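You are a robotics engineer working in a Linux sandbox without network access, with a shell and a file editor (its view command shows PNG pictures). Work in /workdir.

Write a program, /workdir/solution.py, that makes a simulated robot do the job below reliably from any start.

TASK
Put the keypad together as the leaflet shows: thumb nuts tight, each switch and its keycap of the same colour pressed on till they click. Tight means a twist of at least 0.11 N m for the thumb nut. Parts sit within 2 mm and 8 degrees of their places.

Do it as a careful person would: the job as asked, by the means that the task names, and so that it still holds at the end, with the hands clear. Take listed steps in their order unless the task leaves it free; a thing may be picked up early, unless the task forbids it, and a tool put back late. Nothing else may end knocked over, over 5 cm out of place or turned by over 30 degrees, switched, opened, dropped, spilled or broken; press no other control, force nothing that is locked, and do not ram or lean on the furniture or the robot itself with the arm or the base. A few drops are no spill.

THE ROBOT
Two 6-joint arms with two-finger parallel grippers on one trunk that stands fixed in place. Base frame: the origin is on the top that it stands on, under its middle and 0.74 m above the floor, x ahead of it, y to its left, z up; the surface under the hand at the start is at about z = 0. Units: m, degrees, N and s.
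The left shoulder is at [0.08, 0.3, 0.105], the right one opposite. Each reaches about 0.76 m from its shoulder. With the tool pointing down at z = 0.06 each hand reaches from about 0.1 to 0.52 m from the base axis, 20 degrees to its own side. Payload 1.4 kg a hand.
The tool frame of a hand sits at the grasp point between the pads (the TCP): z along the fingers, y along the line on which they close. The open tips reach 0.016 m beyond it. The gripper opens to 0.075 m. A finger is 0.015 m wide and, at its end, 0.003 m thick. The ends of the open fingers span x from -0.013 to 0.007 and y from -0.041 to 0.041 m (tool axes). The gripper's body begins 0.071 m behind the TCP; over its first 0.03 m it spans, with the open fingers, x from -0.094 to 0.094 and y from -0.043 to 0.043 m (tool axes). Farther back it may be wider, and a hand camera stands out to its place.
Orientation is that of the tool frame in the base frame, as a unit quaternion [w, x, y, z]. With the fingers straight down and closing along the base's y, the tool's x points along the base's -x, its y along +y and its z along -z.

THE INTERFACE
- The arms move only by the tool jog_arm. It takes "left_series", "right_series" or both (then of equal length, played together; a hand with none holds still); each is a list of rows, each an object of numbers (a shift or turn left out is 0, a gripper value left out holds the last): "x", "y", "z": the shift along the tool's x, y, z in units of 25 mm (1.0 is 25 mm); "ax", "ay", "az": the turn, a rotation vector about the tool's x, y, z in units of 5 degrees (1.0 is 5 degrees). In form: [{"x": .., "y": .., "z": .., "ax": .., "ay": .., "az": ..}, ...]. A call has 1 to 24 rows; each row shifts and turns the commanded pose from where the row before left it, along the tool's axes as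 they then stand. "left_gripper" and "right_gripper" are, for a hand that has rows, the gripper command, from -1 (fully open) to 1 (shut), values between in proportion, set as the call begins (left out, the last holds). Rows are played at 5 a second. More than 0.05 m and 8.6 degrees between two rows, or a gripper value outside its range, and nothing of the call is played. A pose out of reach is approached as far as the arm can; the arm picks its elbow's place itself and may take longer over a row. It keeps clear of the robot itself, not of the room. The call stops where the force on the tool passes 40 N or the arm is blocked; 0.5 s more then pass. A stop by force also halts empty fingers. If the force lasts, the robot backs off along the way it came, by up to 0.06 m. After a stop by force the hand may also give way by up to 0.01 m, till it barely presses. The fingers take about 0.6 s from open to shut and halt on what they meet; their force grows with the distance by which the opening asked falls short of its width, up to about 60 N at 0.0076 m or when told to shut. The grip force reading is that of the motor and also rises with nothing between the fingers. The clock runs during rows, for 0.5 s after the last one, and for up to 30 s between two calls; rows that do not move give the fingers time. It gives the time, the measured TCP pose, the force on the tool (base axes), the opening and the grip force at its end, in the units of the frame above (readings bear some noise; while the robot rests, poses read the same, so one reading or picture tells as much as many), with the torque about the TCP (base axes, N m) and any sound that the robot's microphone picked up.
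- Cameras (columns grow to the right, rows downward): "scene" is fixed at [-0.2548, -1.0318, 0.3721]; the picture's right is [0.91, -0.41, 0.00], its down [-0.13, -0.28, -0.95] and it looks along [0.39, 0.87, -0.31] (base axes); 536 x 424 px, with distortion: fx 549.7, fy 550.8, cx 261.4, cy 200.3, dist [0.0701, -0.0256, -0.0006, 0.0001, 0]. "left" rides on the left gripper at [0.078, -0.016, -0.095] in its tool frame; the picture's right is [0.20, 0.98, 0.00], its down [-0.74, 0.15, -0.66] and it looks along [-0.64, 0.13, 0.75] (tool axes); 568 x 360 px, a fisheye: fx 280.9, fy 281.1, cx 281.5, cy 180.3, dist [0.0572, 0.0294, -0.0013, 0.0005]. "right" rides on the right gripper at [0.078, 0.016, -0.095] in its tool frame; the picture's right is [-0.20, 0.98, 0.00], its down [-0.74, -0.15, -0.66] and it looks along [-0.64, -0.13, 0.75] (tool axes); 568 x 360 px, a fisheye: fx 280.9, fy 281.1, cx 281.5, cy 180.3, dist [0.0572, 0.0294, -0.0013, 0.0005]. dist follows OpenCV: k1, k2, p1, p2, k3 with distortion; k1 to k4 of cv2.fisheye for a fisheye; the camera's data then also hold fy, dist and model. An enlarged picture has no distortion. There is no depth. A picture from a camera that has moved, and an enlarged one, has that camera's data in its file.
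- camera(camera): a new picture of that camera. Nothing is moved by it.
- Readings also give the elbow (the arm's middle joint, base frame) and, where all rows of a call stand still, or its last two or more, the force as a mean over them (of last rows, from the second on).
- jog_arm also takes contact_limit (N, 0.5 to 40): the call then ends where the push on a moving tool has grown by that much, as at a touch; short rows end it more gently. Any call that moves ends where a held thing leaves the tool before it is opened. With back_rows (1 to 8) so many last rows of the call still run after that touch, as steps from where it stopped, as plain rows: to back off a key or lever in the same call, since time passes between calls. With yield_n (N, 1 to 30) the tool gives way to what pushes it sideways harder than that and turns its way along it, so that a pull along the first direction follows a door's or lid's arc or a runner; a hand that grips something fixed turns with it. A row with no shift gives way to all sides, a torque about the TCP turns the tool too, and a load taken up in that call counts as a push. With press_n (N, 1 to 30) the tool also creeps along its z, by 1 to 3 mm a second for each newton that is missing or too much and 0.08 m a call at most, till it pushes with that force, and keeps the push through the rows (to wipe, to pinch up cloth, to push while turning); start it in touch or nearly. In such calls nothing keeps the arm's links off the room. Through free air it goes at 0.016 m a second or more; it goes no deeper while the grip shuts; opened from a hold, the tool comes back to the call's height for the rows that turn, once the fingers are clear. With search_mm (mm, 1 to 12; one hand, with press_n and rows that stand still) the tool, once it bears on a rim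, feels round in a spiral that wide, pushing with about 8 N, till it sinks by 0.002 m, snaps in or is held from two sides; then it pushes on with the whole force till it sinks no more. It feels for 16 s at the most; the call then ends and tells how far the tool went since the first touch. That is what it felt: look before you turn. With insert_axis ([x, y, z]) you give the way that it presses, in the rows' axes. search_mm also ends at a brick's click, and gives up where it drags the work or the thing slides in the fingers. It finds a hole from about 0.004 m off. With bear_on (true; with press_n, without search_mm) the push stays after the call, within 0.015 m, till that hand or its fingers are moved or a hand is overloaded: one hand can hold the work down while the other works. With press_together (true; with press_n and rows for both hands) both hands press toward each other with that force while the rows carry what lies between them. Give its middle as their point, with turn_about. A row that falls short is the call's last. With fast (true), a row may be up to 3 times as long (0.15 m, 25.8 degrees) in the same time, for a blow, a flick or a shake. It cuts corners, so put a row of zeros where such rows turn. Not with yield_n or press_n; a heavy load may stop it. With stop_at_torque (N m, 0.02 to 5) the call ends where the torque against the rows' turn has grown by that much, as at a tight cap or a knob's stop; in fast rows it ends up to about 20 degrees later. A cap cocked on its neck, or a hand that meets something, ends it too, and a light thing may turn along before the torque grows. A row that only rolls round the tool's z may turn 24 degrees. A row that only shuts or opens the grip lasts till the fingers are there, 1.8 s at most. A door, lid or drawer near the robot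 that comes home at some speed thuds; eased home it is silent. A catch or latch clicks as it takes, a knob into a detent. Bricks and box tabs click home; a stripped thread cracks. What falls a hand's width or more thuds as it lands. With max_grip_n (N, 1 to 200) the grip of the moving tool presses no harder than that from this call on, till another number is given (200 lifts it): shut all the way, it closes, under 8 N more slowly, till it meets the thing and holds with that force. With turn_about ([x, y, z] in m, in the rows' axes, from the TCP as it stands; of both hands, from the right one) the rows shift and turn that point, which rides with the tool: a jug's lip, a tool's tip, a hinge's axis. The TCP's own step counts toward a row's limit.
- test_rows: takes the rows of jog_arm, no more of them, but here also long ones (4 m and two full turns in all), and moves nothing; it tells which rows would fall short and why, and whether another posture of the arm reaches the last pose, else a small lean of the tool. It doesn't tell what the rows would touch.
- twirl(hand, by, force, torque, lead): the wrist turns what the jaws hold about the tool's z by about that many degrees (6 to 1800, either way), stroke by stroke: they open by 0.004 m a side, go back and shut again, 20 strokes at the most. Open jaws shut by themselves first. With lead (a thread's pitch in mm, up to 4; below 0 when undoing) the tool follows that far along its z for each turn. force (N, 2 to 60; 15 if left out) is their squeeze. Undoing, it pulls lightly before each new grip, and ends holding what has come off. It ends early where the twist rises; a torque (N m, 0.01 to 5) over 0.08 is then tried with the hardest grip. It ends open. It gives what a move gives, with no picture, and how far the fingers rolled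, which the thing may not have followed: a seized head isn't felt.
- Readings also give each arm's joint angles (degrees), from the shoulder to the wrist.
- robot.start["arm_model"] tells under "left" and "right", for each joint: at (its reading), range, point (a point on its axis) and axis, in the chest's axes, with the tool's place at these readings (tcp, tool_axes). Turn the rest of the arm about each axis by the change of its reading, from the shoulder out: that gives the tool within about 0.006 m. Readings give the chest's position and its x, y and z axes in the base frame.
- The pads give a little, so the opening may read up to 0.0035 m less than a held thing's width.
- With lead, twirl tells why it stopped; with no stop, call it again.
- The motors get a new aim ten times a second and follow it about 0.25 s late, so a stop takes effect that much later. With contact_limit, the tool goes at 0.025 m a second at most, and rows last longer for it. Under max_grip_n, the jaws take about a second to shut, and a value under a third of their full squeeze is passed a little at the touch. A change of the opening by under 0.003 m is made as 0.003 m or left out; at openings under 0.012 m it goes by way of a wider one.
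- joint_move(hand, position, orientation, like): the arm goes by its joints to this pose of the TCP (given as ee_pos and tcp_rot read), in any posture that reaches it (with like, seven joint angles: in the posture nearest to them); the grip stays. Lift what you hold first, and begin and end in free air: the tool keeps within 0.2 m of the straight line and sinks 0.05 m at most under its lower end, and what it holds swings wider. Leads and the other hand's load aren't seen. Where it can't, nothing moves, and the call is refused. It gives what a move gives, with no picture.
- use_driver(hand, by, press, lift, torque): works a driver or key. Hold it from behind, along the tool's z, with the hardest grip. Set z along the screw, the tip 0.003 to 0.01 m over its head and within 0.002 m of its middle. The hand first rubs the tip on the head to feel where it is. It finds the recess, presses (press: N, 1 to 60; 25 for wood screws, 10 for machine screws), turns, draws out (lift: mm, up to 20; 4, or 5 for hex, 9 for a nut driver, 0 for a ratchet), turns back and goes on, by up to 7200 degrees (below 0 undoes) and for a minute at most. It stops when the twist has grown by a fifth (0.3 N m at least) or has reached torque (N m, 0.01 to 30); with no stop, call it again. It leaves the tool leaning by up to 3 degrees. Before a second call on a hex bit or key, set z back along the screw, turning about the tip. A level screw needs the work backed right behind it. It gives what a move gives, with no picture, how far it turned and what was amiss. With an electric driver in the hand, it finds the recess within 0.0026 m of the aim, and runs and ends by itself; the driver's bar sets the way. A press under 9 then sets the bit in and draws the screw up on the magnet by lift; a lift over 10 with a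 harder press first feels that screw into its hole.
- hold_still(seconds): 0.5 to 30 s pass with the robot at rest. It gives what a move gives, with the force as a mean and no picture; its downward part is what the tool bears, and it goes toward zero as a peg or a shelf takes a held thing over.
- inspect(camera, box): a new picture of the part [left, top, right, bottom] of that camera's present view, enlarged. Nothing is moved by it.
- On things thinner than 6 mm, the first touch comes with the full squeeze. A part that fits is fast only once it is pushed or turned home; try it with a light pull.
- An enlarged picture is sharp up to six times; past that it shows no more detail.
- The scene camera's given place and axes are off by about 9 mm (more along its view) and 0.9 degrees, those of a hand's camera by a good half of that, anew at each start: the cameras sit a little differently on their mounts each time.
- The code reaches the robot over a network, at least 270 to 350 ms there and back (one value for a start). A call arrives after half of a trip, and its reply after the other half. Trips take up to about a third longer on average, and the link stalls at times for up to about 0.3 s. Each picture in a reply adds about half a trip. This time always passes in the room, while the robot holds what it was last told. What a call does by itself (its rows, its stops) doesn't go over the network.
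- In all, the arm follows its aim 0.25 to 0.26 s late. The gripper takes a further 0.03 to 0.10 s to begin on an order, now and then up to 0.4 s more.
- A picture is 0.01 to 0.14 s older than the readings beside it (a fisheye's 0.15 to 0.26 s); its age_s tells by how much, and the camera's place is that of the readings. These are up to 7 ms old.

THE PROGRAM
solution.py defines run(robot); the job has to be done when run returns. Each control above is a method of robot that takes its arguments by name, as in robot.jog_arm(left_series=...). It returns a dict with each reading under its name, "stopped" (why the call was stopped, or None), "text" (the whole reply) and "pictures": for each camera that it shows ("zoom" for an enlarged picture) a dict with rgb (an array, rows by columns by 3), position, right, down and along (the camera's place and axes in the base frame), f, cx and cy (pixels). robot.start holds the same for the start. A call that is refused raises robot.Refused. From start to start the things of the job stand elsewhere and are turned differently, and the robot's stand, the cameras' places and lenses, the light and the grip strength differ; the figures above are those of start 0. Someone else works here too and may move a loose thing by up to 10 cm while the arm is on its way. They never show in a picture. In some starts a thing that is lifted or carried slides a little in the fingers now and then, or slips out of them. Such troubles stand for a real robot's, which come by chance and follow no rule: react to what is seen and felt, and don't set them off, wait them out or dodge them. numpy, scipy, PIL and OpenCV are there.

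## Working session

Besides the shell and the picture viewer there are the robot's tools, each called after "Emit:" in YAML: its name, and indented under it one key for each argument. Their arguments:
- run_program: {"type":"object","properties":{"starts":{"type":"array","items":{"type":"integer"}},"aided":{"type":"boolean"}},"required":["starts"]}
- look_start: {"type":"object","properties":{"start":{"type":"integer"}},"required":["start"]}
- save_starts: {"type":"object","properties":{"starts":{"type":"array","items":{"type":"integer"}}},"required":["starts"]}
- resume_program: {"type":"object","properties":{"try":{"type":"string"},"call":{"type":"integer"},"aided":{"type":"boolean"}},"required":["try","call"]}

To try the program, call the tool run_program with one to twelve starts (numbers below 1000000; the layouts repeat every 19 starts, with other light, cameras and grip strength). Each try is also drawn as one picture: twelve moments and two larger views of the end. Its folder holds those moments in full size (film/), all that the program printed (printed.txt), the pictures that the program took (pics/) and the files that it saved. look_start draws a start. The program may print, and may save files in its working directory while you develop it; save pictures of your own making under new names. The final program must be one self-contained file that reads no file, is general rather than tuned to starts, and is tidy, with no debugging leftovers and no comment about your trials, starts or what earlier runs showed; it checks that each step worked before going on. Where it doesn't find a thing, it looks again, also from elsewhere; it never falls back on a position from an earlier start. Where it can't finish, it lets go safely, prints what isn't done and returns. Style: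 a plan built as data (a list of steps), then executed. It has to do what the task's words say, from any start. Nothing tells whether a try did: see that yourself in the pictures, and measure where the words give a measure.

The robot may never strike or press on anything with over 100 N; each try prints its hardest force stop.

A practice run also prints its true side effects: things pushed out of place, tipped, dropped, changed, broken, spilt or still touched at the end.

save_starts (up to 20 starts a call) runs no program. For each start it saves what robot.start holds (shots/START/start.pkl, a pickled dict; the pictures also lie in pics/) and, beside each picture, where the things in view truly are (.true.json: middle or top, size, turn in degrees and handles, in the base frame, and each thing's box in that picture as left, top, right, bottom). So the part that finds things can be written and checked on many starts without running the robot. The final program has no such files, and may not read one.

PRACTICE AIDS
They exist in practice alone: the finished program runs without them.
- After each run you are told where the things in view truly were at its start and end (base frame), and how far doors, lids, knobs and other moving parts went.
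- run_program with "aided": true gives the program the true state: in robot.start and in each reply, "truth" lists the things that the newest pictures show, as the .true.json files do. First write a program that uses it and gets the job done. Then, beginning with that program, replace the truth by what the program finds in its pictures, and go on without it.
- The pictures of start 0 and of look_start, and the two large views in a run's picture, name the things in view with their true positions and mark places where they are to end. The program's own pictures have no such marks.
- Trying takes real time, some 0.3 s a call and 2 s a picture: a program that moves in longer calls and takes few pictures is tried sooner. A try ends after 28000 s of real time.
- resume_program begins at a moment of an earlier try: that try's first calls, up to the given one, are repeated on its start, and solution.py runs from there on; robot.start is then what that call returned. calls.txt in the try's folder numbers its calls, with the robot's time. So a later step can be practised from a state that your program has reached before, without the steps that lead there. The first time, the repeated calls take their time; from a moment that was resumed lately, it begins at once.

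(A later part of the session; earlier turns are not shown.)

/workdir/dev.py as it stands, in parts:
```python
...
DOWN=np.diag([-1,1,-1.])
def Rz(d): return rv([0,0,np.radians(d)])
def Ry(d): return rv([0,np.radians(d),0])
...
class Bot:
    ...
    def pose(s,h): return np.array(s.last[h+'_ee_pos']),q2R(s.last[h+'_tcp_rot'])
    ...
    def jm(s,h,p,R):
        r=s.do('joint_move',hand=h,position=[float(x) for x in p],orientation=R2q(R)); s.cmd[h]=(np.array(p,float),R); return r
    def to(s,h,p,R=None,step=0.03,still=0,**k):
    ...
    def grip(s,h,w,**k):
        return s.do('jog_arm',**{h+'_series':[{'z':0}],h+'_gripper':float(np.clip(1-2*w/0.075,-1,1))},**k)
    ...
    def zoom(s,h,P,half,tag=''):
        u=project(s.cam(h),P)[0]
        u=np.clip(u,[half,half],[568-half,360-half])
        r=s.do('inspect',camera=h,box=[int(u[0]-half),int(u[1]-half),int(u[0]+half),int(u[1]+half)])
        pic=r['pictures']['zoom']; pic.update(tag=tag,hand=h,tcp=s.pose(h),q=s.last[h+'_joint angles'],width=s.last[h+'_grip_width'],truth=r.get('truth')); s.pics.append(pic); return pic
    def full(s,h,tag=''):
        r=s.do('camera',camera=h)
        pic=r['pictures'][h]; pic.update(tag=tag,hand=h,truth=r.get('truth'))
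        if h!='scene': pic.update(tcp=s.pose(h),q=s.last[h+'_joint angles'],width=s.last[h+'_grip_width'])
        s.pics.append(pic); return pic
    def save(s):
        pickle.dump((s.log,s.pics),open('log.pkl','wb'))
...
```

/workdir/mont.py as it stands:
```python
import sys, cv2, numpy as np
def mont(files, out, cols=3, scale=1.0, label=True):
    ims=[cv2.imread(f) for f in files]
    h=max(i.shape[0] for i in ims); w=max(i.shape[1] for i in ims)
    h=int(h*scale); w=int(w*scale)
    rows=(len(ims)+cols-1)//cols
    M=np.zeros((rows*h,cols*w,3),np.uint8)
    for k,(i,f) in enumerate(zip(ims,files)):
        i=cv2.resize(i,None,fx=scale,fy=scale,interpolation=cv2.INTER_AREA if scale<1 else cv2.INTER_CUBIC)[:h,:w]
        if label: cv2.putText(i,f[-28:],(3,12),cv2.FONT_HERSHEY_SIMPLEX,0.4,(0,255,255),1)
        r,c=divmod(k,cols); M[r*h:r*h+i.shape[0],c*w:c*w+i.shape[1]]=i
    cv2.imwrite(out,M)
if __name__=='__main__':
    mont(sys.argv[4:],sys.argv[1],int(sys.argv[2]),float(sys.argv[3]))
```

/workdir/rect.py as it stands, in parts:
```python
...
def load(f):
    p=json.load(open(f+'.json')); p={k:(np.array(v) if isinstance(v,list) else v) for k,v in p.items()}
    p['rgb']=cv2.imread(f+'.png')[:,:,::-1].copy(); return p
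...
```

View /workdir/v/a.png

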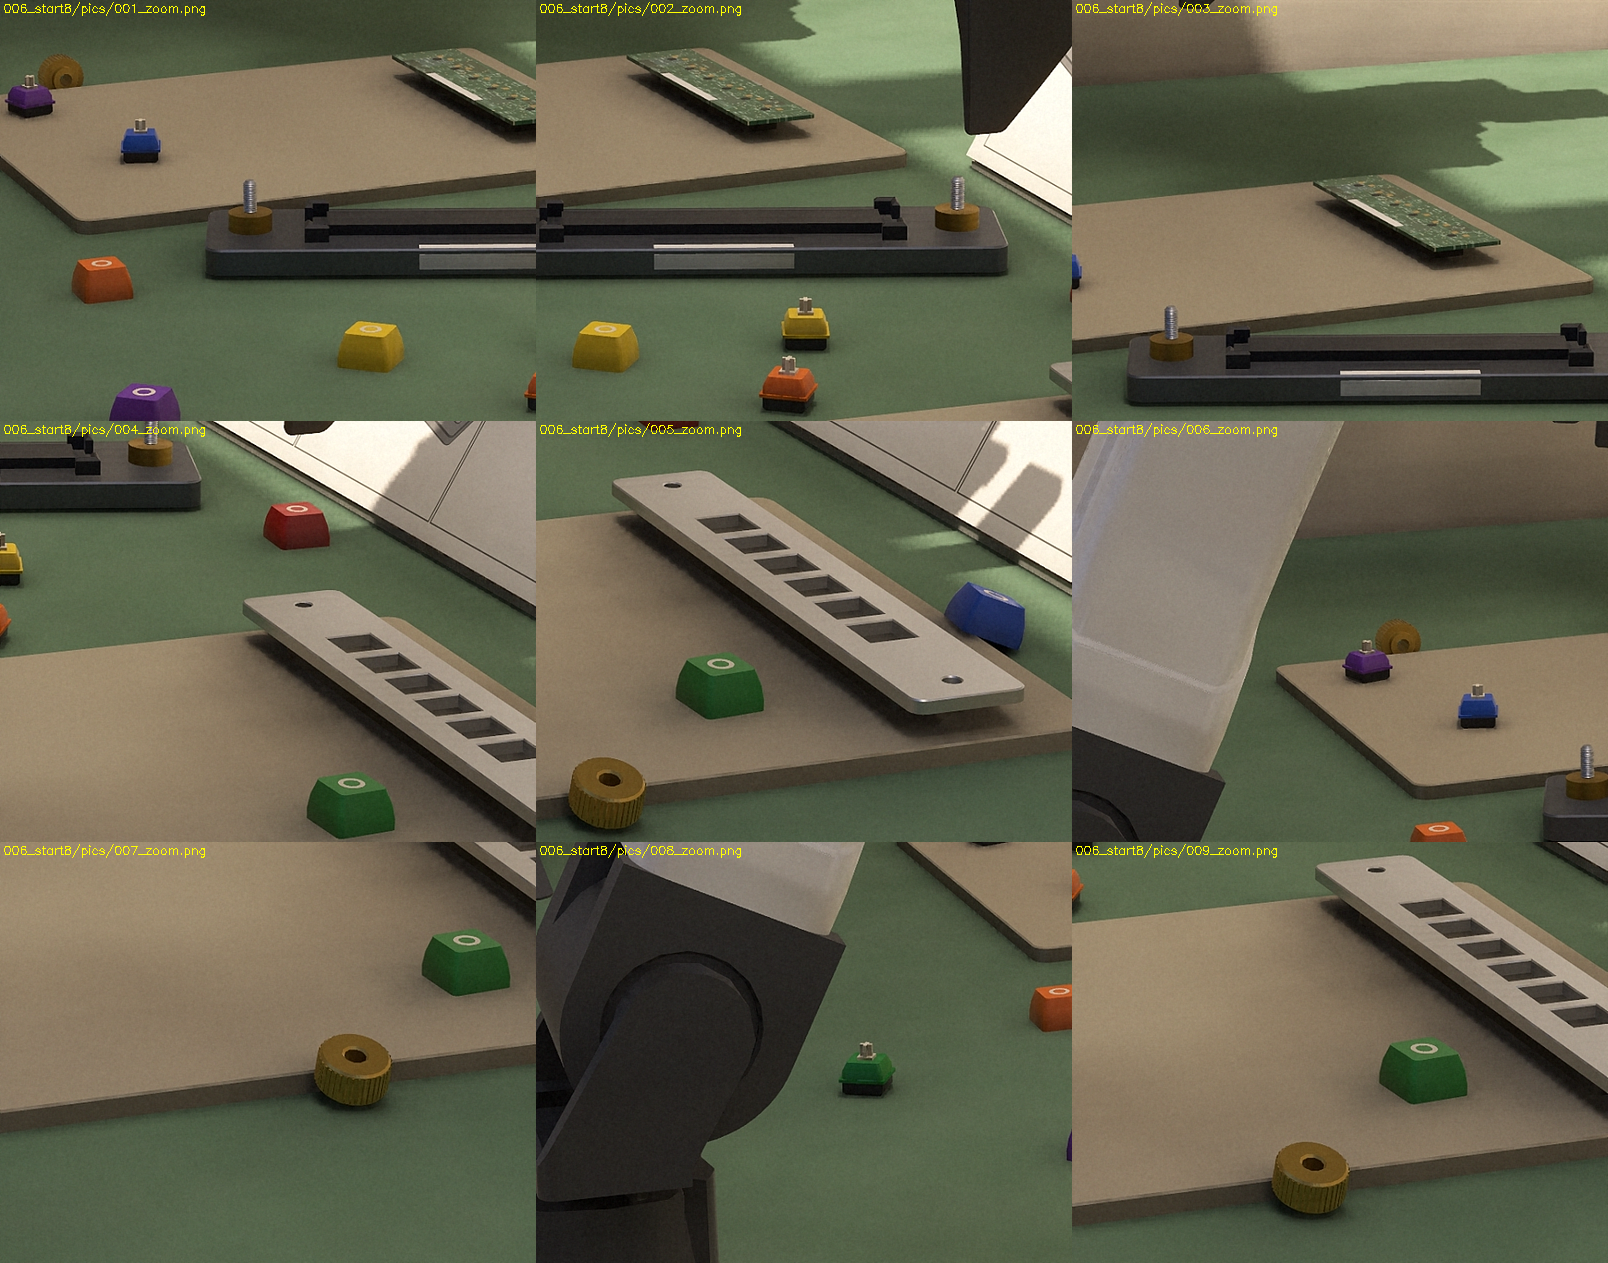

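```bash
cd /workdir; cat >> dev.py <<'EOF'
def views(b,h,name,P,yaws,half,z=0.05,tilts=(0,),hz=0.08):
    P=np.array(P); sg=1 if h=='left' else -1
    az=np.degrees(np.arctan2(P[1]-0.3*sg,P[0]-0.06))
    for y in yaws:
      for t in tilts:
        R=Rz(az+y)@Ry(-t)@DOWN
        c=np.array([0.078,-0.016*sg,-0.095]); d=np.array([0.005,0,0.016])-c; d/=np.linalg.norm(d)
        dw=R@d; cw=R@c
        k=(z+cw[2]-P[2])/-dw[2]
        p=P-k*dw-cw
        b.to(h,[*b.cmd[h][0][:2],hz]); b.to(h,[p[0],p[1],hz],R); b.to(h,p,R)
        pic=b.zoom(h,P,half,name); pic['P']=P
EOF
cat > solution.py <<'EOF'
import sys; sys.path.insert(0,'/workdir')
from dev import *
def run(robot):
    b=Bot(robot)
    b.jm('left',[0.3,0.25,0.1],DOWN)
    views(b,'left','nut',[0.301,0.263,0.008],(-105,-70,-35,0,35,70,105),50,z=0.04,tilts=(18,))
    views(b,'left','switch',[0.303,0.127,0.014],(-45,0,30),50,z=0.04,tilts=(33,))
    b.to('left',[0.3,0.2,0.1],DOWN)
    b.jm('right',[0.3,-0.25,0.1],DOWN)
    views(b,'right','cap',[0.318,-0.128,0.006],(-30,20),50,z=0.035,tilts=(33,))
    b.to('right',[0.27,-0.25,0.12],DOWN)
    # one hand looks at the other's fingers
    b.to('left',[0.27,0.06,0.10],DOWN)
    R=Rz(90)@Ry(-45)@DOWN
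    b.to('right',[0.27,-0.06,0.10],R)
    for w in (0.0,0.016):
        b.grip('left',w); b.zoom('right',b.pose('left')[0]+[0,0,0.0],50,'fing'); b.zoom('right',b.pose('left')[0]+[0,0,0.04],120,'fing')
    b.to('left',[0.27,0.06,0.10],Rz(-80)@DOWN); b.zoom('right',b.pose('left')[0],50,'fing');b.zoom('right',b.pose('left')[0]+[0,0,0.04],120,'fing')
    b.save()
EOF
```

```text
(no output)
```

Emit:
run_program:
  starts: [8]

```text
start 8: the program ran to its end; ended at 85 s after 63 calls; force stops 0; side effects: none; picture: runs/007_start8/film.png
truly, at the start (base frame, m): keypad case middle [0.395, -0.024, 0.015], turned -17.0 degrees; circuit board middle [0.462, 0.166, 0.013], turned -85.0 degrees; switch plate middle [0.45, -0.32, 0.016], turned -90.0 degrees; thumb nut middle [0.301, 0.263, 0.008], turned -175.0 degrees; thumb nut middle [0.341, -0.427, 0.007], turned -157.0 degrees; orange switch middle [0.36, -0.188, 0.008], turned 55.0 degrees; yellow switch middle [0.388, -0.131, 0.008], turned 71.0 degrees; green switch middle [0.171, -0.08, 0.008], turned -116.0 degrees; blue switch middle [0.303, 0.127, 0.014], turned -15.0 degrees; purple switch middle [0.276, 0.213, 0.014], turned 20.0 degrees; red keycap middle [0.501, -0.121, 0.006], turned 88.0 degrees; orange keycap middle [0.25, -0.026, 0.006], turned 4.0 degrees; yellow keycap middle [0.318, -0.128, 0.006], turned -37.0 degrees; green keycap middle [0.397, -0.376, 0.012], turned 95.0 degrees; blue keycap middle [0.497, -0.344, 0.009], turned -101.0 degrees; purple keycap middle [0.231, -0.167, 0.006], turned -37.0 degrees
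truly, at the end (base frame, m): keypad case middle [0.395, -0.024, 0.015], turned -17.0 degrees; circuit board middle [0.462, 0.166, 0.013], turned -85.0 degrees; switch plate middle [0.45, -0.32, 0.016], turned -90.0 degrees; thumb nut middle [0.301, 0.263, 0.008], turned -175.0 degrees; thumb nut middle [0.341, -0.427, 0.007], turned -157.0 degrees; red switch middle [0.166, 0.095, 0.008], turned -92.0 degrees; orange switch middle [0.36, -0.188, 0.008], turned 55.0 degrees; yellow switch middle [0.388, -0.131, 0.008], turned 71.0 degrees; green switch middle [0.171, -0.08, 0.008], turned -116.0 degrees; blue switch middle [0.303, 0.127, 0.014], turned -15.0 degrees; purple switch middle [0.276, 0.213, 0.014], turned 20.0 degrees; red keycap middle [0.501, -0.121, 0.006], turned 88.0 degrees; orange keycap middle [0.25, -0.026, 0.006], turned 4.0 degrees; yellow keycap middle [0.318, -0.128, 0.006], turned -37.0 degrees; green keycap middle [0.397, -0.376, 0.012], turned 95.0 degrees; blue keycap middle [0.497, -0.344, 0.009], turned -101.0 degrees
```

```bash
cd /workdir; F=($(ls runs/007_start8/pics/*zoom.png)); echo ${#F[@]}; python3 mont.py v/a.png 4 0.72 ${F[@]:0:12}; python3 mont.py v/b.png 3 0.85 ${F[@]:12:6}
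```

```text
18
```

View /workdir/v/a.png

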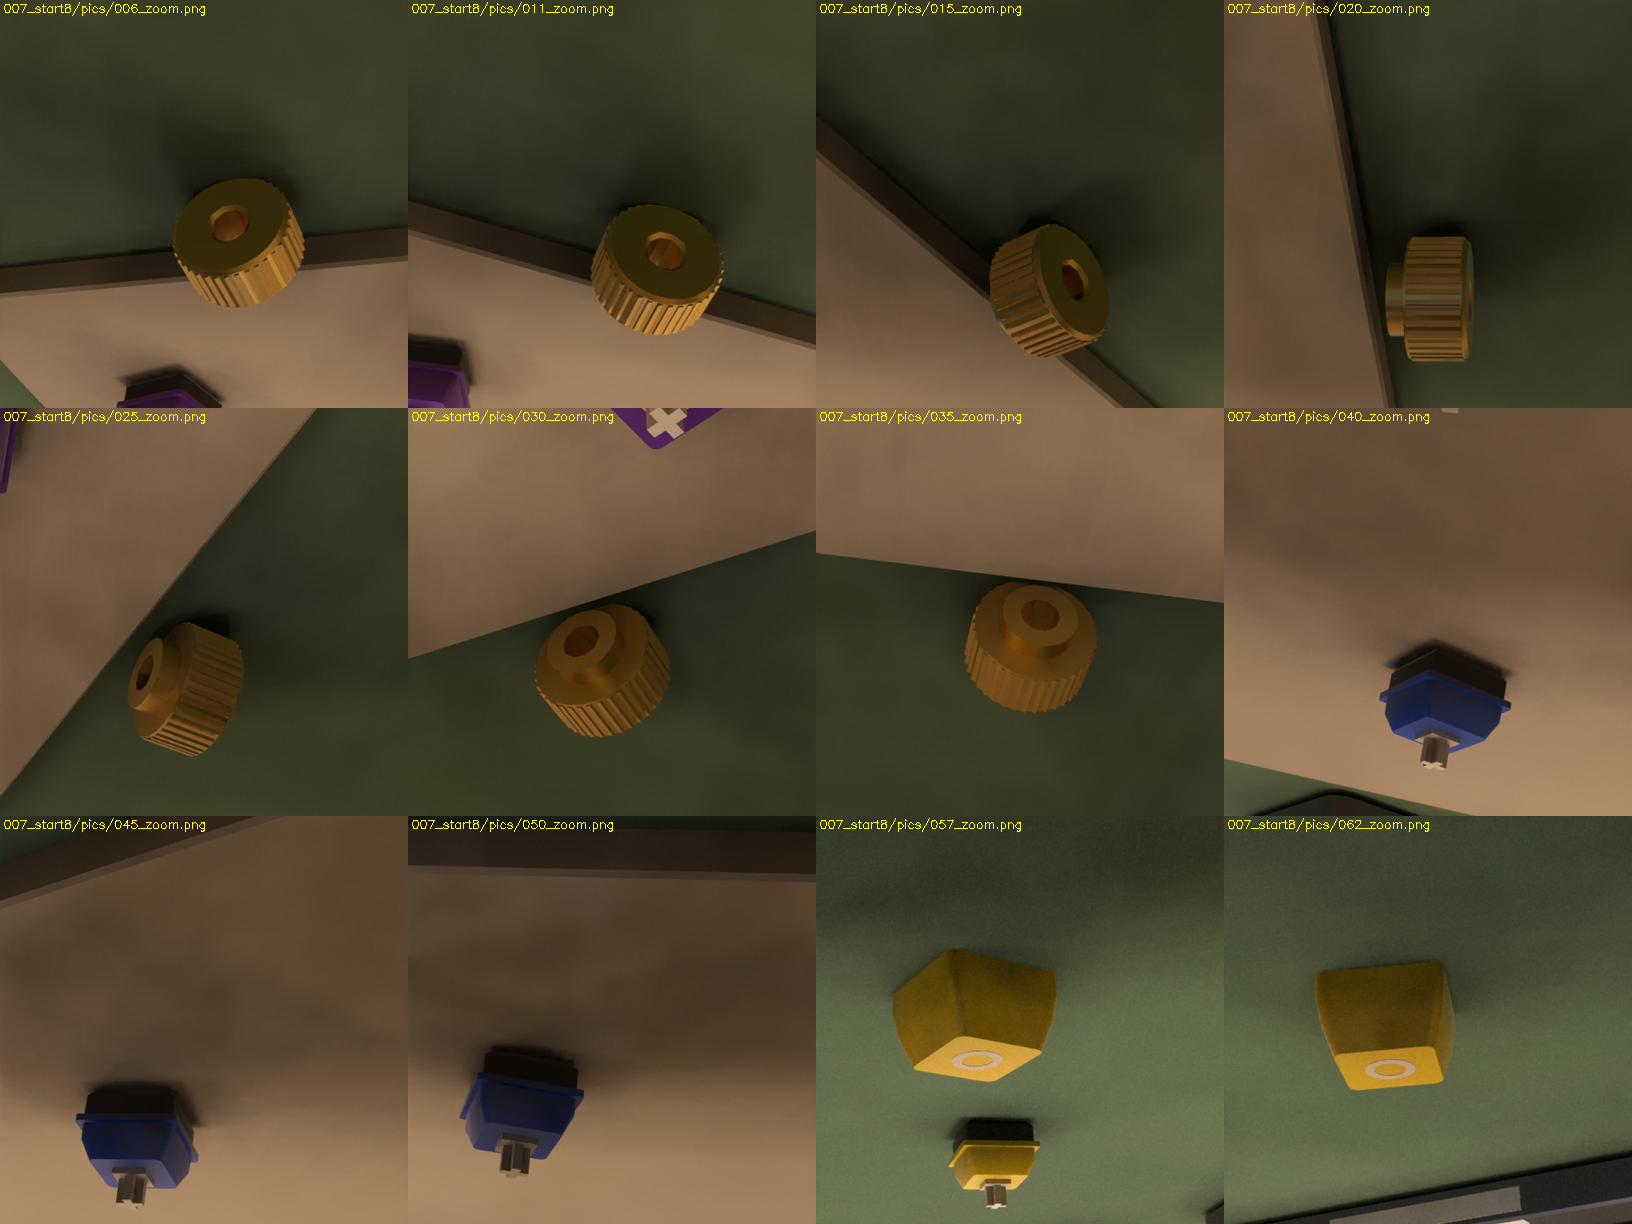

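View /workdir/v/b.png

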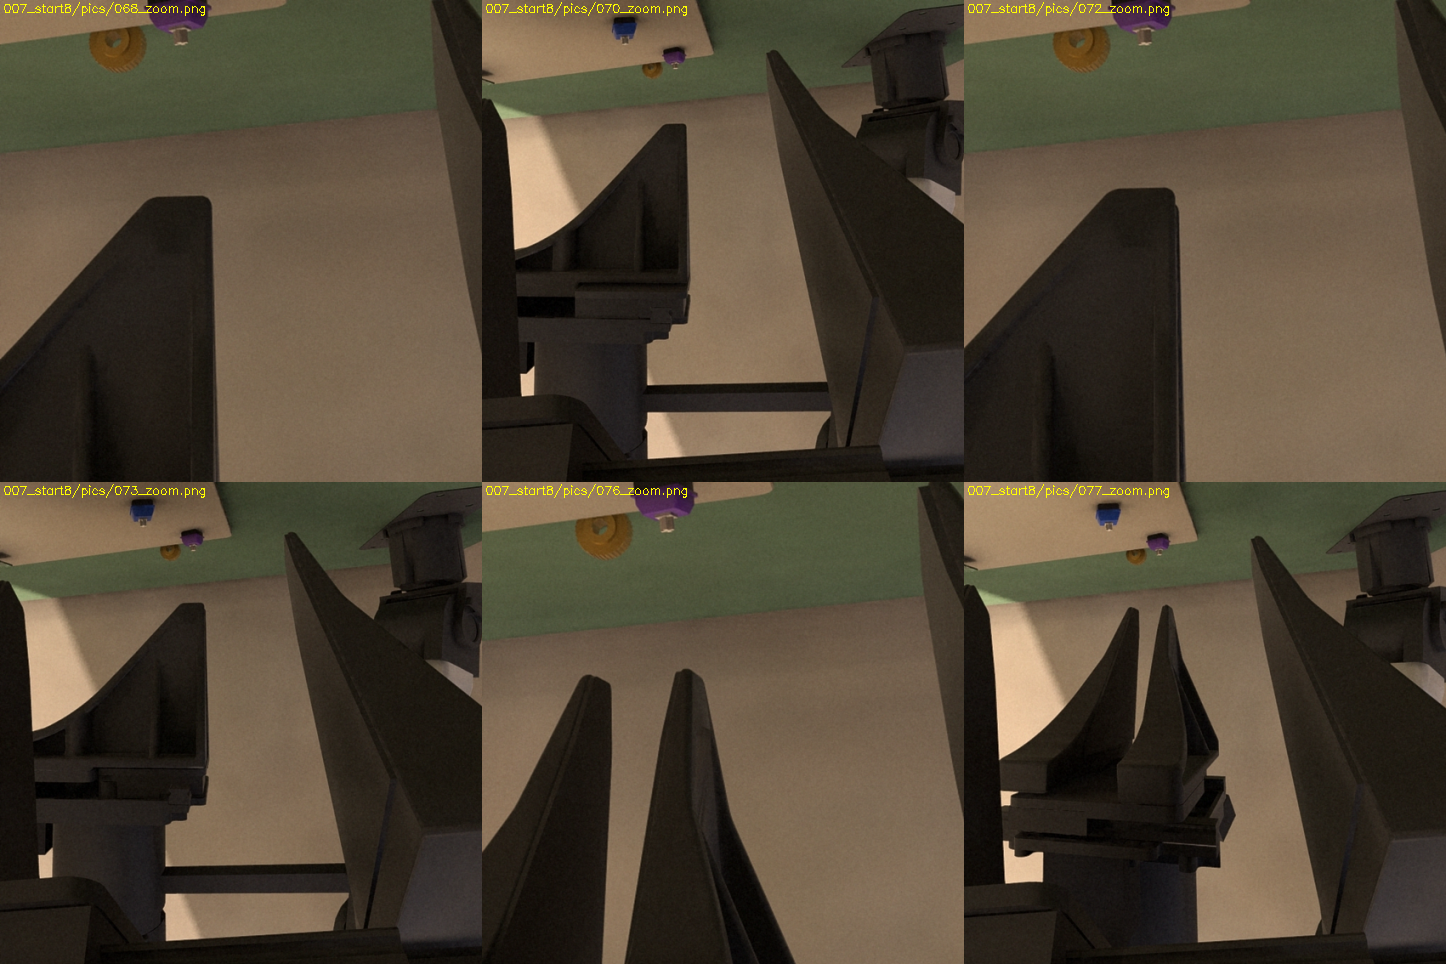

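```bash
mkdir -p /workdir/src; cd /workdir; cat > src/a_geom.py <<'EOF'
import itertools
from dataclasses import dataclass, field

import cv2
import numpy as np
from scipy.optimize import least_squares
from scipy.spatial import ConvexHull
from scipy.spatial.transform import Rotation

MM = 0.001
DEG = np.pi / 180
X, Y, Z = np.eye(3)


# ---------------------------------------------------------------- geometry

def rot(vector):
    """Rotation matrix of a rotation vector."""
    return cv2.Rodrigues(np.asarray(vector, float))[0]


def rotvec(matrix):
    return Rotation.from_matrix(matrix).as_rotvec()


def pose(R=None, p=(0, 0, 0)):
    T = np.eye(4)
    if R is not None:
        T[:3, :3] = R
    T[:3, 3] = p
    return T


def shift(x=0.0, y=0.0, z=0.0):
    return pose(p=(x, y, z))


def turn(axis, degrees):
    return pose(rot(np.asarray(axis, float) * degrees * DEG))


def inv(T):
    return pose(T[:3, :3].T, -T[:3, :3].T @ T[:3, 3])


def apply(T, points):
    return np.asarray(points, float) @ T[:3, :3].T + T[:3, 3]


def unit(v):
    v = np.asarray(v, float)
    return v / np.maximum(np.linalg.norm(v, axis=-1, keepdims=True), 1e-12)


def norm(v):
    return float(np.linalg.norm(v))


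def angle(a, b):
    """Angle between two directions, in degrees."""
    return float(np.arccos(np.clip(unit(a) @ unit(b), -1, 1)) / DEG)


def heading(v):
    return float(np.arctan2(v[1], v[0]) / DEG)


def wrap(degrees, period=360.0):
    return (degrees + period / 2) % period - period / 2


def swing(a, b):
    """The shortest rotation that takes direction a to direction b."""
    axis = np.cross(unit(a), unit(b))
    if norm(axis) < 1e-9:
        axis = np.cross(a, X if abs(unit(a)[0]) < 0.9 else Y)
    return rot(unit(axis) * angle(a, b) * DEG)


def gap(A, B):
    """Distance (m) and angle (degrees) between two poses."""
    return norm(A[:3, 3] - B[:3, 3]), norm(rotvec(A[:3, :3].T @ B[:3, :3])) / DEG


def blend(A, B, share):
    w = rotvec(A[:3, :3].T @ B[:3, :3])
    return pose(A[:3, :3] @ rot(w * share), A[:3, 3] + share * (B[:3, 3] - A[:3, 3]))


def raised(T, dz):
    return shift(z=dz) @ T


def at_height(T, z):
    return raised(T, z - T[2, 3])
EOF
cat > src/b_shapes.py <<'EOF'


# ---------------------------------------------------------------- shapes of the parts

class Shape:
    """Convex solids and painted lines (given in mm), with points sampled along their edges."""

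    def __init__(self, step):
        self.step, self.solids, self.rows = step, [], []

    def _sample(self, a, b, n1, n2, out, smooth, cue, weight):
        length = norm(b - a)
        count = max(1, round(length / self.step))
        for share in (np.arange(count) + 0.5) / count:
            self.rows.append(((a + share * (b - a)) * MM, unit(b - a), n1, n2, out, smooth, cue,
                              weight * min(1.0, length / count / self.step)))

    def solid(self, corners, cue="", weight=1.0, edges=True):
        """A convex body. cue tells what its outline is known by; weight 0 only hides things."""
        corners = np.asarray(corners, float)
        hull = ConvexHull(corners)
        planes = np.unique(hull.equations.round(5), axis=0)
        self.solids.append((planes[:, :3], -planes[:, 3] * MM, corners[hull.vertices] * MM, cue))
        for i, neighbours in enumerate(hull.neighbors if weight else []):
            for j in neighbours[neighbours > i]:
                n1, n2 = hull.equations[i, :3], hull.equations[j, :3]
                if n1 @ n2 < 0.99995:
                    a, b = corners[np.intersect1d(hull.simplices[i], hull.simplices[j])[:2]]
                    smooth = n1 @ n2 > 0.8 or not edges
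                    self._sample(a, b, n1, n2, unit(n1 + n2), smooth, cue, weight)
        return self

    def paint(self, outline, z, cue="", weight=1.0, facing=Z):
        """A closed line in a level face, anticlockwise."""
        points = np.c_[outline, np.full(len(outline), z)]
        for a, b in zip(points, np.roll(points, -1, 0)):
            self._sample(a, b, facing, facing, unit(np.cross(b - a, Z)), False, cue, weight)
        return self

    def done(self):
        (self.points, self.tangents, self.n1, self.n2, self.out, self.smooth, self.cue,
         self.weight) = (np.array(column) for column in zip(*self.rows))
        self.painted = np.all(self.n1 == self.n2, axis=1)
        self.corners = np.vstack([solid[2] for solid in self.solids])
        self.middle = (self.corners.min(0) + self.corners.max(0)) / 2
        return self

    def hull(self, cue=None):
        corners = np.vstack([s[2] for s in self.solids if cue in (None, s[3])])
        return corners[ConvexHull(corners).vertices]

    def hides(self, eye, points):
        """Which of the points lie behind one of the solids, seen from the eye (own frame)."""
        hidden = np.zeros(len(points), bool)
        rays = eye - points
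        for normals, offsets, _, _ in self.solids:
            outside = points @ normals.T - offsets + 0.06 * MM
            closing = rays @ normals.T
            with np.errstate(divide="ignore", invalid="ignore"):
                t = -outside / closing
            enter = np.where(closing < 0, t, 0).max(1).clip(0)
            leave = np.where(closing > 0, t, 1).min(1).clip(None, 1)
            hidden |= (enter < leave) & ~((closing == 0) & (outside > 0)).any(1)
        return hidden


def oblong(length, width, radius=0.0, at=(0, 0), arcs=4):
    """Outline of a rectangle with rounded corners."""
    points = []
    for k, sign in enumerate(((1, 1), (-1, 1), (-1, -1), (1, -1))):
        centre = np.multiply(sign, (length / 2 - radius, width / 2 - radius)) + at
        for a in (k + np.linspace(0, 1, arcs if radius else 1)) * np.pi / 2:
            points.append(centre + radius * np.array([np.cos(a), np.sin(a)]))
    return np.array(points)


def circle(diameter, at=(0, 0), sides=24):
    a = np.arange(sides) * 2 * np.pi / sides
    return np.c_[np.cos(a), np.sin(a)] * diameter / 2 + at


def loft(*levels):
    """Corners of a body given as (height, outline) levels."""
    return np.vstack([np.c_[outline, np.full(len(outline), z)] for z, outline in levels])


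def prism(outline, bottom, top):
    return loft((bottom, outline), (top, outline))
EOF
cat > src/c_fit.py <<'EOF'


# ---------------------------------------------------------------- pictures and pose fitting

class View:
    """A picture with its lens and the camera's pose (eye) in the base frame."""

    def __init__(self, picture, eye):
        self.rgb = np.ascontiguousarray(picture["rgb"]) if "rgb" in picture else None
        self.eye = eye
        self.f = np.array([picture["f"], picture.get("fy", picture["f"])])
        self.c = np.array([picture["cx"], picture["cy"]])
        self.lens = picture.get("model") if "dist" in picture else None
        self.dist = np.asarray(picture.get("dist", ()), float)
        self.cues, self._channels = {}, {}

    @property
    def size(self):
        return np.array(self.rgb.shape[1::-1])

    def project(self, points):
        """Pixels of points of the base frame."""
        P = apply(inv(self.eye), points)
        if self.lens == "fisheye":
            r = np.hypot(P[..., 0], P[..., 1]) + 1e-12
            a = np.arctan2(r, P[..., 2])
            bent = a * np.polyval(np.r_[self.dist[::-1], 1], np.minimum(a, 1.5) ** 2)
            return P[..., :2] * (bent / r)[..., None] * self.f + self.c
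        flat = P[..., :2] / np.maximum(P[..., 2:], 1e-3)
        if self.lens:
            r2 = np.minimum((flat ** 2).sum(-1, keepdims=True), 1.0)
            flat = flat * (1 + self.dist[0] * r2 + self.dist[1] * r2 ** 2)
        return flat * self.f + self.c

    def rays(self, pixels):
        """Directions, in the base frame, in which these pixels look."""
        flat = ((np.asarray(pixels, float) - self.c) / self.f).reshape(-1, 1, 2)
        if self.lens:
            lens = cv2.fisheye if self.lens == "fisheye" else cv2
            flat = lens.undistortPoints(flat, np.eye(3), self.dist)
        rays = unit(np.c_[flat.reshape(-1, 2), np.ones(len(flat))]) @ self.eye[:3, :3].T
        return rays.reshape(np.shape(pixels)[:-1] + (3,))

    def on_level(self, pixels, z):
        """Where the rays of these pixels meet the level z."""
        rays = self.rays(pixels)
        reach = (z - self.eye[2, 3]) / np.minimum(rays[..., 2:], -1e-3)
        return self.eye[:3, 3] + rays * reach

    def inside(self, pixels, margin=0):
        return np.all((pixels >= margin) & (pixels <= self.size - 1 - margin), axis=-1)

    def scale(self, point):
        """Pixels per metre at a point."""
        return self.f[0] / max(apply(inv(self.eye), point)[2], 0.01)

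    def channels(self, blur):
        """Brightness, two colour differences and the cue pictures, smoothed."""
        key = blur, tuple(map(id, self.cues.values()))
        if key not in self._channels:
            r, g, b = self.rgb.astype(np.float32).transpose(2, 0, 1)
            layers = [(r + g + b) / 3, 0.8 * (r - g), 0.7 * ((r + g) / 2 - b), *self.cues.values()]
            self._channels[key] = [cv2.GaussianBlur(np.float32(a), (0, 0), blur) for a in layers]
        return self._channels[key]


@dataclass
class Fit:
    """A fitted pose, the share of its visible edges that were found, and its uncertainty."""
    T: np.ndarray
    score: float = 0.0
    seen: float = 0.0
    cov: np.ndarray = field(default_factory=lambda: np.eye(6))


def visible_edges(view, shape, T, hiders):
    """Indices of the shape's edge points that show in the view, and which of them are outline."""
    eye = apply(inv(T), view.eye[:3, 3])
    toward = unit(eye - shape.points)
    f1, f2 = (toward * shape.n1).sum(1), (toward * shape.n2).sum(1)
    outline = (f1 > 0) != (f2 > 0)
    shown = outline | (~shape.smooth & (f1 > 0.05) & (f2 > 0.05))
    shown &= np.abs((toward * shape.tangents).sum(1)) < 0.97
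    index = np.flatnonzero(shown & view.inside(view.project(apply(T, shape.points)), 4))
    index = index[~shape.hides(eye, shape.points[index])]
    for other, where in hiders:
        back = inv(where)
        index = index[~other.hides(apply(back, view.eye[:3, 3]), apply(back @ T, shape.points[index]))]
    return index, outline[index] | shape.painted[index]


def edge_profiles(view, shape, T, index, outline, reach, use_cues):
    """Edge strength across each edge point: its pixel, the normal, the offsets and the strengths."""
    P = apply(T, shape.points[index])
    pixel = view.project(P)
    along = unit(view.project(P + 1e-4 * shape.tangents[index] @ T[:3, :3].T) - pixel)
    across = along[:, ::-1] * (1, -1)
    outward = view.project(P + 1e-4 * shape.out[index] @ T[:3, :3].T) - pixel
    across *= np.where((across * outward).sum(1) < 0, -1, 1)[:, None]
    stride = 1.0 if reach <= 12 else 2.0 if reach <= 30 else 3.0
    offsets = np.arange(-np.ceil(reach / stride) - 2, np.ceil(reach / stride) + 3) * stride
    grid = pixel[:, None] + offsets[None, :, None] * across[:, None]
    grids = [np.float32(grid + k * 1.5 * stride * along[:, None]) for k in (-1, 0, 1)]
    layers = view.channels(0.8 * stride)[:None if use_cues else 3]
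    values = np.array([sum(cv2.remap(a, g, None, cv2.INTER_LINEAR, borderMode=cv2.BORDER_REPLICATE)
                           for g in grids) / 3 for a in layers])
    drop = values[:, :, :-2] - values[:, :, 2:]
    level = values[0].mean(1, keepdims=True) + 25
    strength = np.sqrt((drop[:3] ** 2).sum(0)) / level
    cue = np.where(outline, shape.cue[index], "")
    for name, sign in (("light", 1), ("dark", -1)):
        strength[cue == name] *= sign * drop[0][cue == name] > 0
    for name, fall in zip(view.cues if use_cues else (), drop[3:]):
        strength[cue == name] = 0.6 * fall[cue == name].clip(0)
    return pixel, across, offsets[1:-1], strength


def edge_peaks(offsets, strength):
    """Local maxima of the profiles: their places to a fraction of a pixel and their weights."""
    left, middle, right = strength[:, :-2], strength[:, 1:-1], strength[:, 2:]
    peak = (middle >= left) & (middle > right) & (middle > 0.02)
    fraction = 0.5 * (left - right) / np.minimum(left - 2 * middle + right, -1e-9)
    place = offsets[1:-1] + (offsets[1] - offsets[0]) * fraction.clip(-0.5, 0.5)
    return place, np.where(peak, middle ** 2 / (middle ** 2 + 0.06 ** 2), 0)


def fit_shape(views, shape, T, reaches, hiders=(), prior=None):
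    """Draw the shape onto the edges in the views, searching so far (mm) round by round.

    prior is (pose, spreads of x, y, z in m, spreads of the turns about them in degrees).
    """
    T0, spread_p, spread_r = prior or (T, (0.03,) * 3, (30,) * 3)
    stiffness = np.diag(1 / np.r_[spread_p, np.multiply(spread_r, DEG)] ** 2)
    result = Fit(T)
    for reach_mm in reaches:
        found = []
        for view in views:
            index, outline = visible_edges(view, shape, T, hiders)
            if len(index):
                scale = view.scale(apply(T, shape.points[index].mean(0)))
                reach = float(np.clip(reach_mm * MM * scale, 2.5, 75))
                pixel, across, *profiles = edge_profiles(view, shape, T, index, outline, reach, reach > 5)
                found.append((view, index, reach, pixel, across, *edge_peaks(*profiles)))
        if not found:
            return Fit(T)
        for sharpness in (0.6, 0.45, 0.33, 0.25):
            centre = apply(T, shape.middle)
            H, hits, total = stiffness.copy(), 0.0, 0.0
            g = stiffness @ np.r_[apply(T0, shape.middle) - centre, rotvec(T0[:3, :3] @ T[:3, :3].T)]
            for view, index, reach, pixel, across, place, merit in found:
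                P = apply(T, shape.points[index])
                miss = place - ((view.project(P) - pixel) * across).sum(1)[:, None]
                width = max(reach * sharpness, 0.8)
                best = np.arange(len(P)), (merit * np.exp(-0.5 * (miss / (1.5 * width)) ** 2)).argmax(1)
                miss, weight = miss[best], shape.weight[index]
                pull = weight * merit[best] / (1 + (miss / width) ** 2) ** 2 / max(width, 1.5) ** 2
                C = apply(inv(view.eye), P)
                grad = across * view.f / C[:, 2:]
                grad = np.c_[grad, -(grad * C[:, :2]).sum(1) / C[:, 2]] @ view.eye[:3, :3].T
                J = np.c_[grad, np.cross(P - centre, grad)]
                H += J.T @ (J * pull[:, None])
                g += J.T @ (pull * miss)
                hits += weight @ (merit[best] * np.exp(-0.5 * (miss / 1.5) ** 2))
                total += weight.sum()
            step = np.linalg.solve(H, g)
            T = pose(p=centre + step[:3]) @ pose(rot(step[3:])) @ pose(p=-centre) @ T
        result = Fit(T, hits / total, total, np.linalg.inv(H))
    return result
EOF
cat > geo.py <<'EOF'
import pickle,glob
for f in ['a_geom','b_shapes','c_fit']: exec(open(f'/workdir/src/{f}.py').read())
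def eye_of(p): 
    U,_,V=np.linalg.svd(np.array([p['right'],p['down'],p['along']]).T); return pose(U@V,p['position'])
def draw(view,shape,T,hiders=(),im=None,col=(0,255,255),s=1):
    if im is None:
        im=view.rgb[:,:,::-1].copy(); im=cv2.resize(np.uint8(255*(im/255.)**0.7),None,fx=s,fy=s,interpolation=cv2.INTER_CUBIC)
    i,o=visible_edges(view,shape,T,hiders)
    for u in view.project(apply(T,shape.points[i])):
        u=(u+0.5)*s-0.5; cv2.circle(im,(int(round(u[0]*16)),int(round(u[1]*16))),10,col,-1,cv2.LINE_AA,4)
    return im
def grid(ims,cols,out,scale=1):
    h=max(i.shape[0] for i in ims); w=max(i.shape[1] for i in ims); rows=(len(ims)+cols-1)//cols
    M=np.zeros((rows*h,cols*w,3),np.uint8)
    for k,i in enumerate(ims):
        r,c=divmod(k,cols); M[r*h:r*h+i.shape[0],c*w:c*w+i.shape[1]]=i
    if scale!=1: M=cv2.resize(M,None,fx=scale,fy=scale,interpolation=cv2.INTER_AREA)
    cv2.imwrite(out,M)
def crop(im,u,half,s=1):
    u=np.int32(np.array(u)*s); h=int(half*s); p=cv2.copyMakeBorder(im,h,h,h,h,cv2.BORDER_CONSTANT)
    u=np.clip(u,0,np.array(im.shape[1::-1])); return p[u[1]:u[1]+2*h,u[0]:u[0]+2*h]
def mk_switch(b0=13.0,b1=13.8,bz=1.0,fz0=4.5,fz1=5.4,fw=15.6,h0=14.2,h1=14.0,hz=8,h2=11.0,tz=11.5,sw=5.5,sz=12.3,cw=4.1,ct=1.3,top=16,r=1.0,fr=0.6):
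    s=Shape(0.6)
    s.solid(loft((0,oblong(b0,b0,0.8)),(bz,oblong(b1,b1,0.8)),(fz0,oblong(b1,b1,0.8))),'dark',0.4)
    s.solid(prism(oblong(fw,fw,fr),fz0,fz1),'tint')
    s.solid(loft((fz1,oblong(h0,h0,r)),(hz,oblong(h1,h1,r)),(tz,oblong(h2,h2,r))),'tint')
    s.solid(prism(oblong(sw,sw),tz,sz),'pale')
    s.solid(prism(oblong(cw,ct),sz,top),'pale'); s.solid(prism(oblong(ct,cw),sz,top),'pale')
    return s.done()
def mk_cap(w0=18,w1=17,z1=5,w2=14,top=12,r0=1.5,r2=1.5,do=7.2,di=4.6):
    s=Shape(0.6)
    s.solid(loft((0,oblong(w0,w0,r0)),(z1,oblong(w1,w1,r0)),(top,oblong(w2,w2,r2))),'tint')
    s.paint(circle(do),top,'pale'); s.paint(circle(di)[::-1],top,'pale')
    return s.done()
def mk_nut(dc=11,zc=3,d=18,ch=0.6,top=12,dh=5.2,dh2=6.2):
    s=Shape(0.6)
    s.solid(prism(circle(dc,sides=32),0,zc),'tint')
    s.solid(loft((zc,circle(d,sides=40)),(top-ch,circle(d,sides=40)),(top,circle(d-2*ch,sides=40))),'tint')
    s.paint(circle(dh),top-0.4); s.paint(circle(dh2),0,facing=-Z)
    return s.done()
def mk_case(L=204,W=54,r=6,h=10,sx=86,bd=16.5,bz=16,sd=5,top=30,fl=116,fw=18,fz=13,gx=66.5,gy=18.3,gt=3,gl=10,gz=15,st=22.5,ch=0.7):
    s=Shape(1.5)
    s.solid(loft((0,oblong(L,W,r)),(h-ch,oblong(L,W,r)),(h,oblong(L-2*ch,W-2*ch,r))),weight=0.5)
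    s.solid(prism(oblong(fl,fw),h,fz),weight=0.5)
    for e in (-1,1):
        s.solid(prism(circle(bd,(e*sx,0)),h,bz),'brass',2)
        s.solid(loft((bz,circle(sd,(e*sx,0),16)),(top-0.6,circle(sd,(e*sx,0),16)),(top,circle(sd-1.2,(e*sx,0),16))),weight=1.5)
        for k in (-1,1):
            s.solid(prism(oblong(gl,gt,at=(e*(gx-gl/2),k*(gy-gt/2))),h,gz),weight=0.5)
            s.solid(prism(oblong(gt,gl-0.5,at=(e*(gx-gt/2),k*(gy-(gl-0.5)/2))),h,gz),weight=0.5)
    s.paint(oblong(50,W/2-st,at=(0,-(W/2+st)/2)),h+0.1,'light',2)
    return s.done()
EOF
cat > t1.py <<'EOF'
from geo import *
log,pics=pickle.load(open('runs/005_start13/log.pkl','rb'))
case=mk_case(); ims=[]
T0=pose(rot(Z*-89*DEG),[0.347,0.037,0]); rng=np.random.default_rng(0)
import time
for p in pics:
    if p['tag'].startswith('case'):
        v=View(p,eye_of(p)); t=time.time()
        rgb=v.rgb.astype(np.float32); v.cues['brass']=np.clip((rgb[...,0]-rgb[...,2])/(rgb[...,0]+10)*4-1.6,0,1)*(rgb[...,0]>rgb[...,1])
        fs=[fit_shape([v],case,pose(p=rng.normal(0,0.004,3))@T0,(10,6,3,1.5,0.7,0.4),prior=(T0,(0.01,)*3,(4,)*3)) for _ in range(12)]
        f=max(fs,key=lambda f:f.score)
        E=T0@inv(f.T); tcp=pose(p['tcp'][1],p['tcp'][0])
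        print(p['tag'],np.round(sorted([f.score for f in fs])[::-3],2),'tcp err',((apply(E,tcp[:3,3])-tcp[:3,3])*1e3).round(1),'rot',(rotvec(E[:3,:3])/DEG).round(1),p['q'],'%.2f'%(time.time()-t))
        ims.append(draw(v,case,f.T))
grid(ims[1:7],3,'v/a.png')
EOF
python3 t1.py
```

```text
case [0.49 0.46 0.46 0.41] tcp err [ 1.4 -4.5  6.9] rot [ 0.8 -0.8 -3.5] [43.1, 34.3, 0.0, 71.6, 73.7, 90.1, 0.7] 0.78
case [0.73 0.45 0.4  0.13] tcp err [ 1.7 -9.   3.8] rot [-1.  -3.9 -4.1] [46.7, 31.2, 0.0, 76.8, 72.1, 90.0, -45.7] 0.59
case [0.71 0.7  0.45 0.37] tcp err [-4.8 -5.3 -1.5] rot [ 0.  -4.6 -4.4] [39.7, 33.1, 0.0, 74.1, 72.8, 90.1, 46.9] 0.74
case_end [0.56 0.56 0.54 0.22] tcp err [ 0.3 -6.  -1.1] rot [ 0.5 -5.  -4.3] [34.0, 27.9, 0.0, 86.8, 65.3, 90.1, 0.4] 0.47
case_end [0.45 0.43 0.37 0.36] tcp err [ 3.4 -5.2  3.1] rot [-1.9 -2.4 -4.5] [39.0, 23.4, 0.0, 93.3, 62.9, 90.0, -44.3] 0.54
case_end [0.54 0.54 0.54 0.34] tcp err [-3.7 -3.1 -0.9] rot [ 1.  -4.3 -3.9] [28.7, 24.9, 0.0, 90.7, 64.3, 90.2, 44.9] 0.44
case_end [0.55 0.55 0.26 0.08] tcp err [-7.4 -5.8  1.5] rot [ 1.4 -3.5 -3.9] [26.1, 17.0, 0.0, 101.6, 61.0, 90.0, 92.4] 0.41
case_end [0.55 0.3  0.27 0.16] tcp err [ 0.3 -4.4  3.8] rot [ 1.5 -5.4 -2.8] [34.6, 6.2, 0.0, 114.8, 38.7, 90.5, 0.8] 0.43
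```

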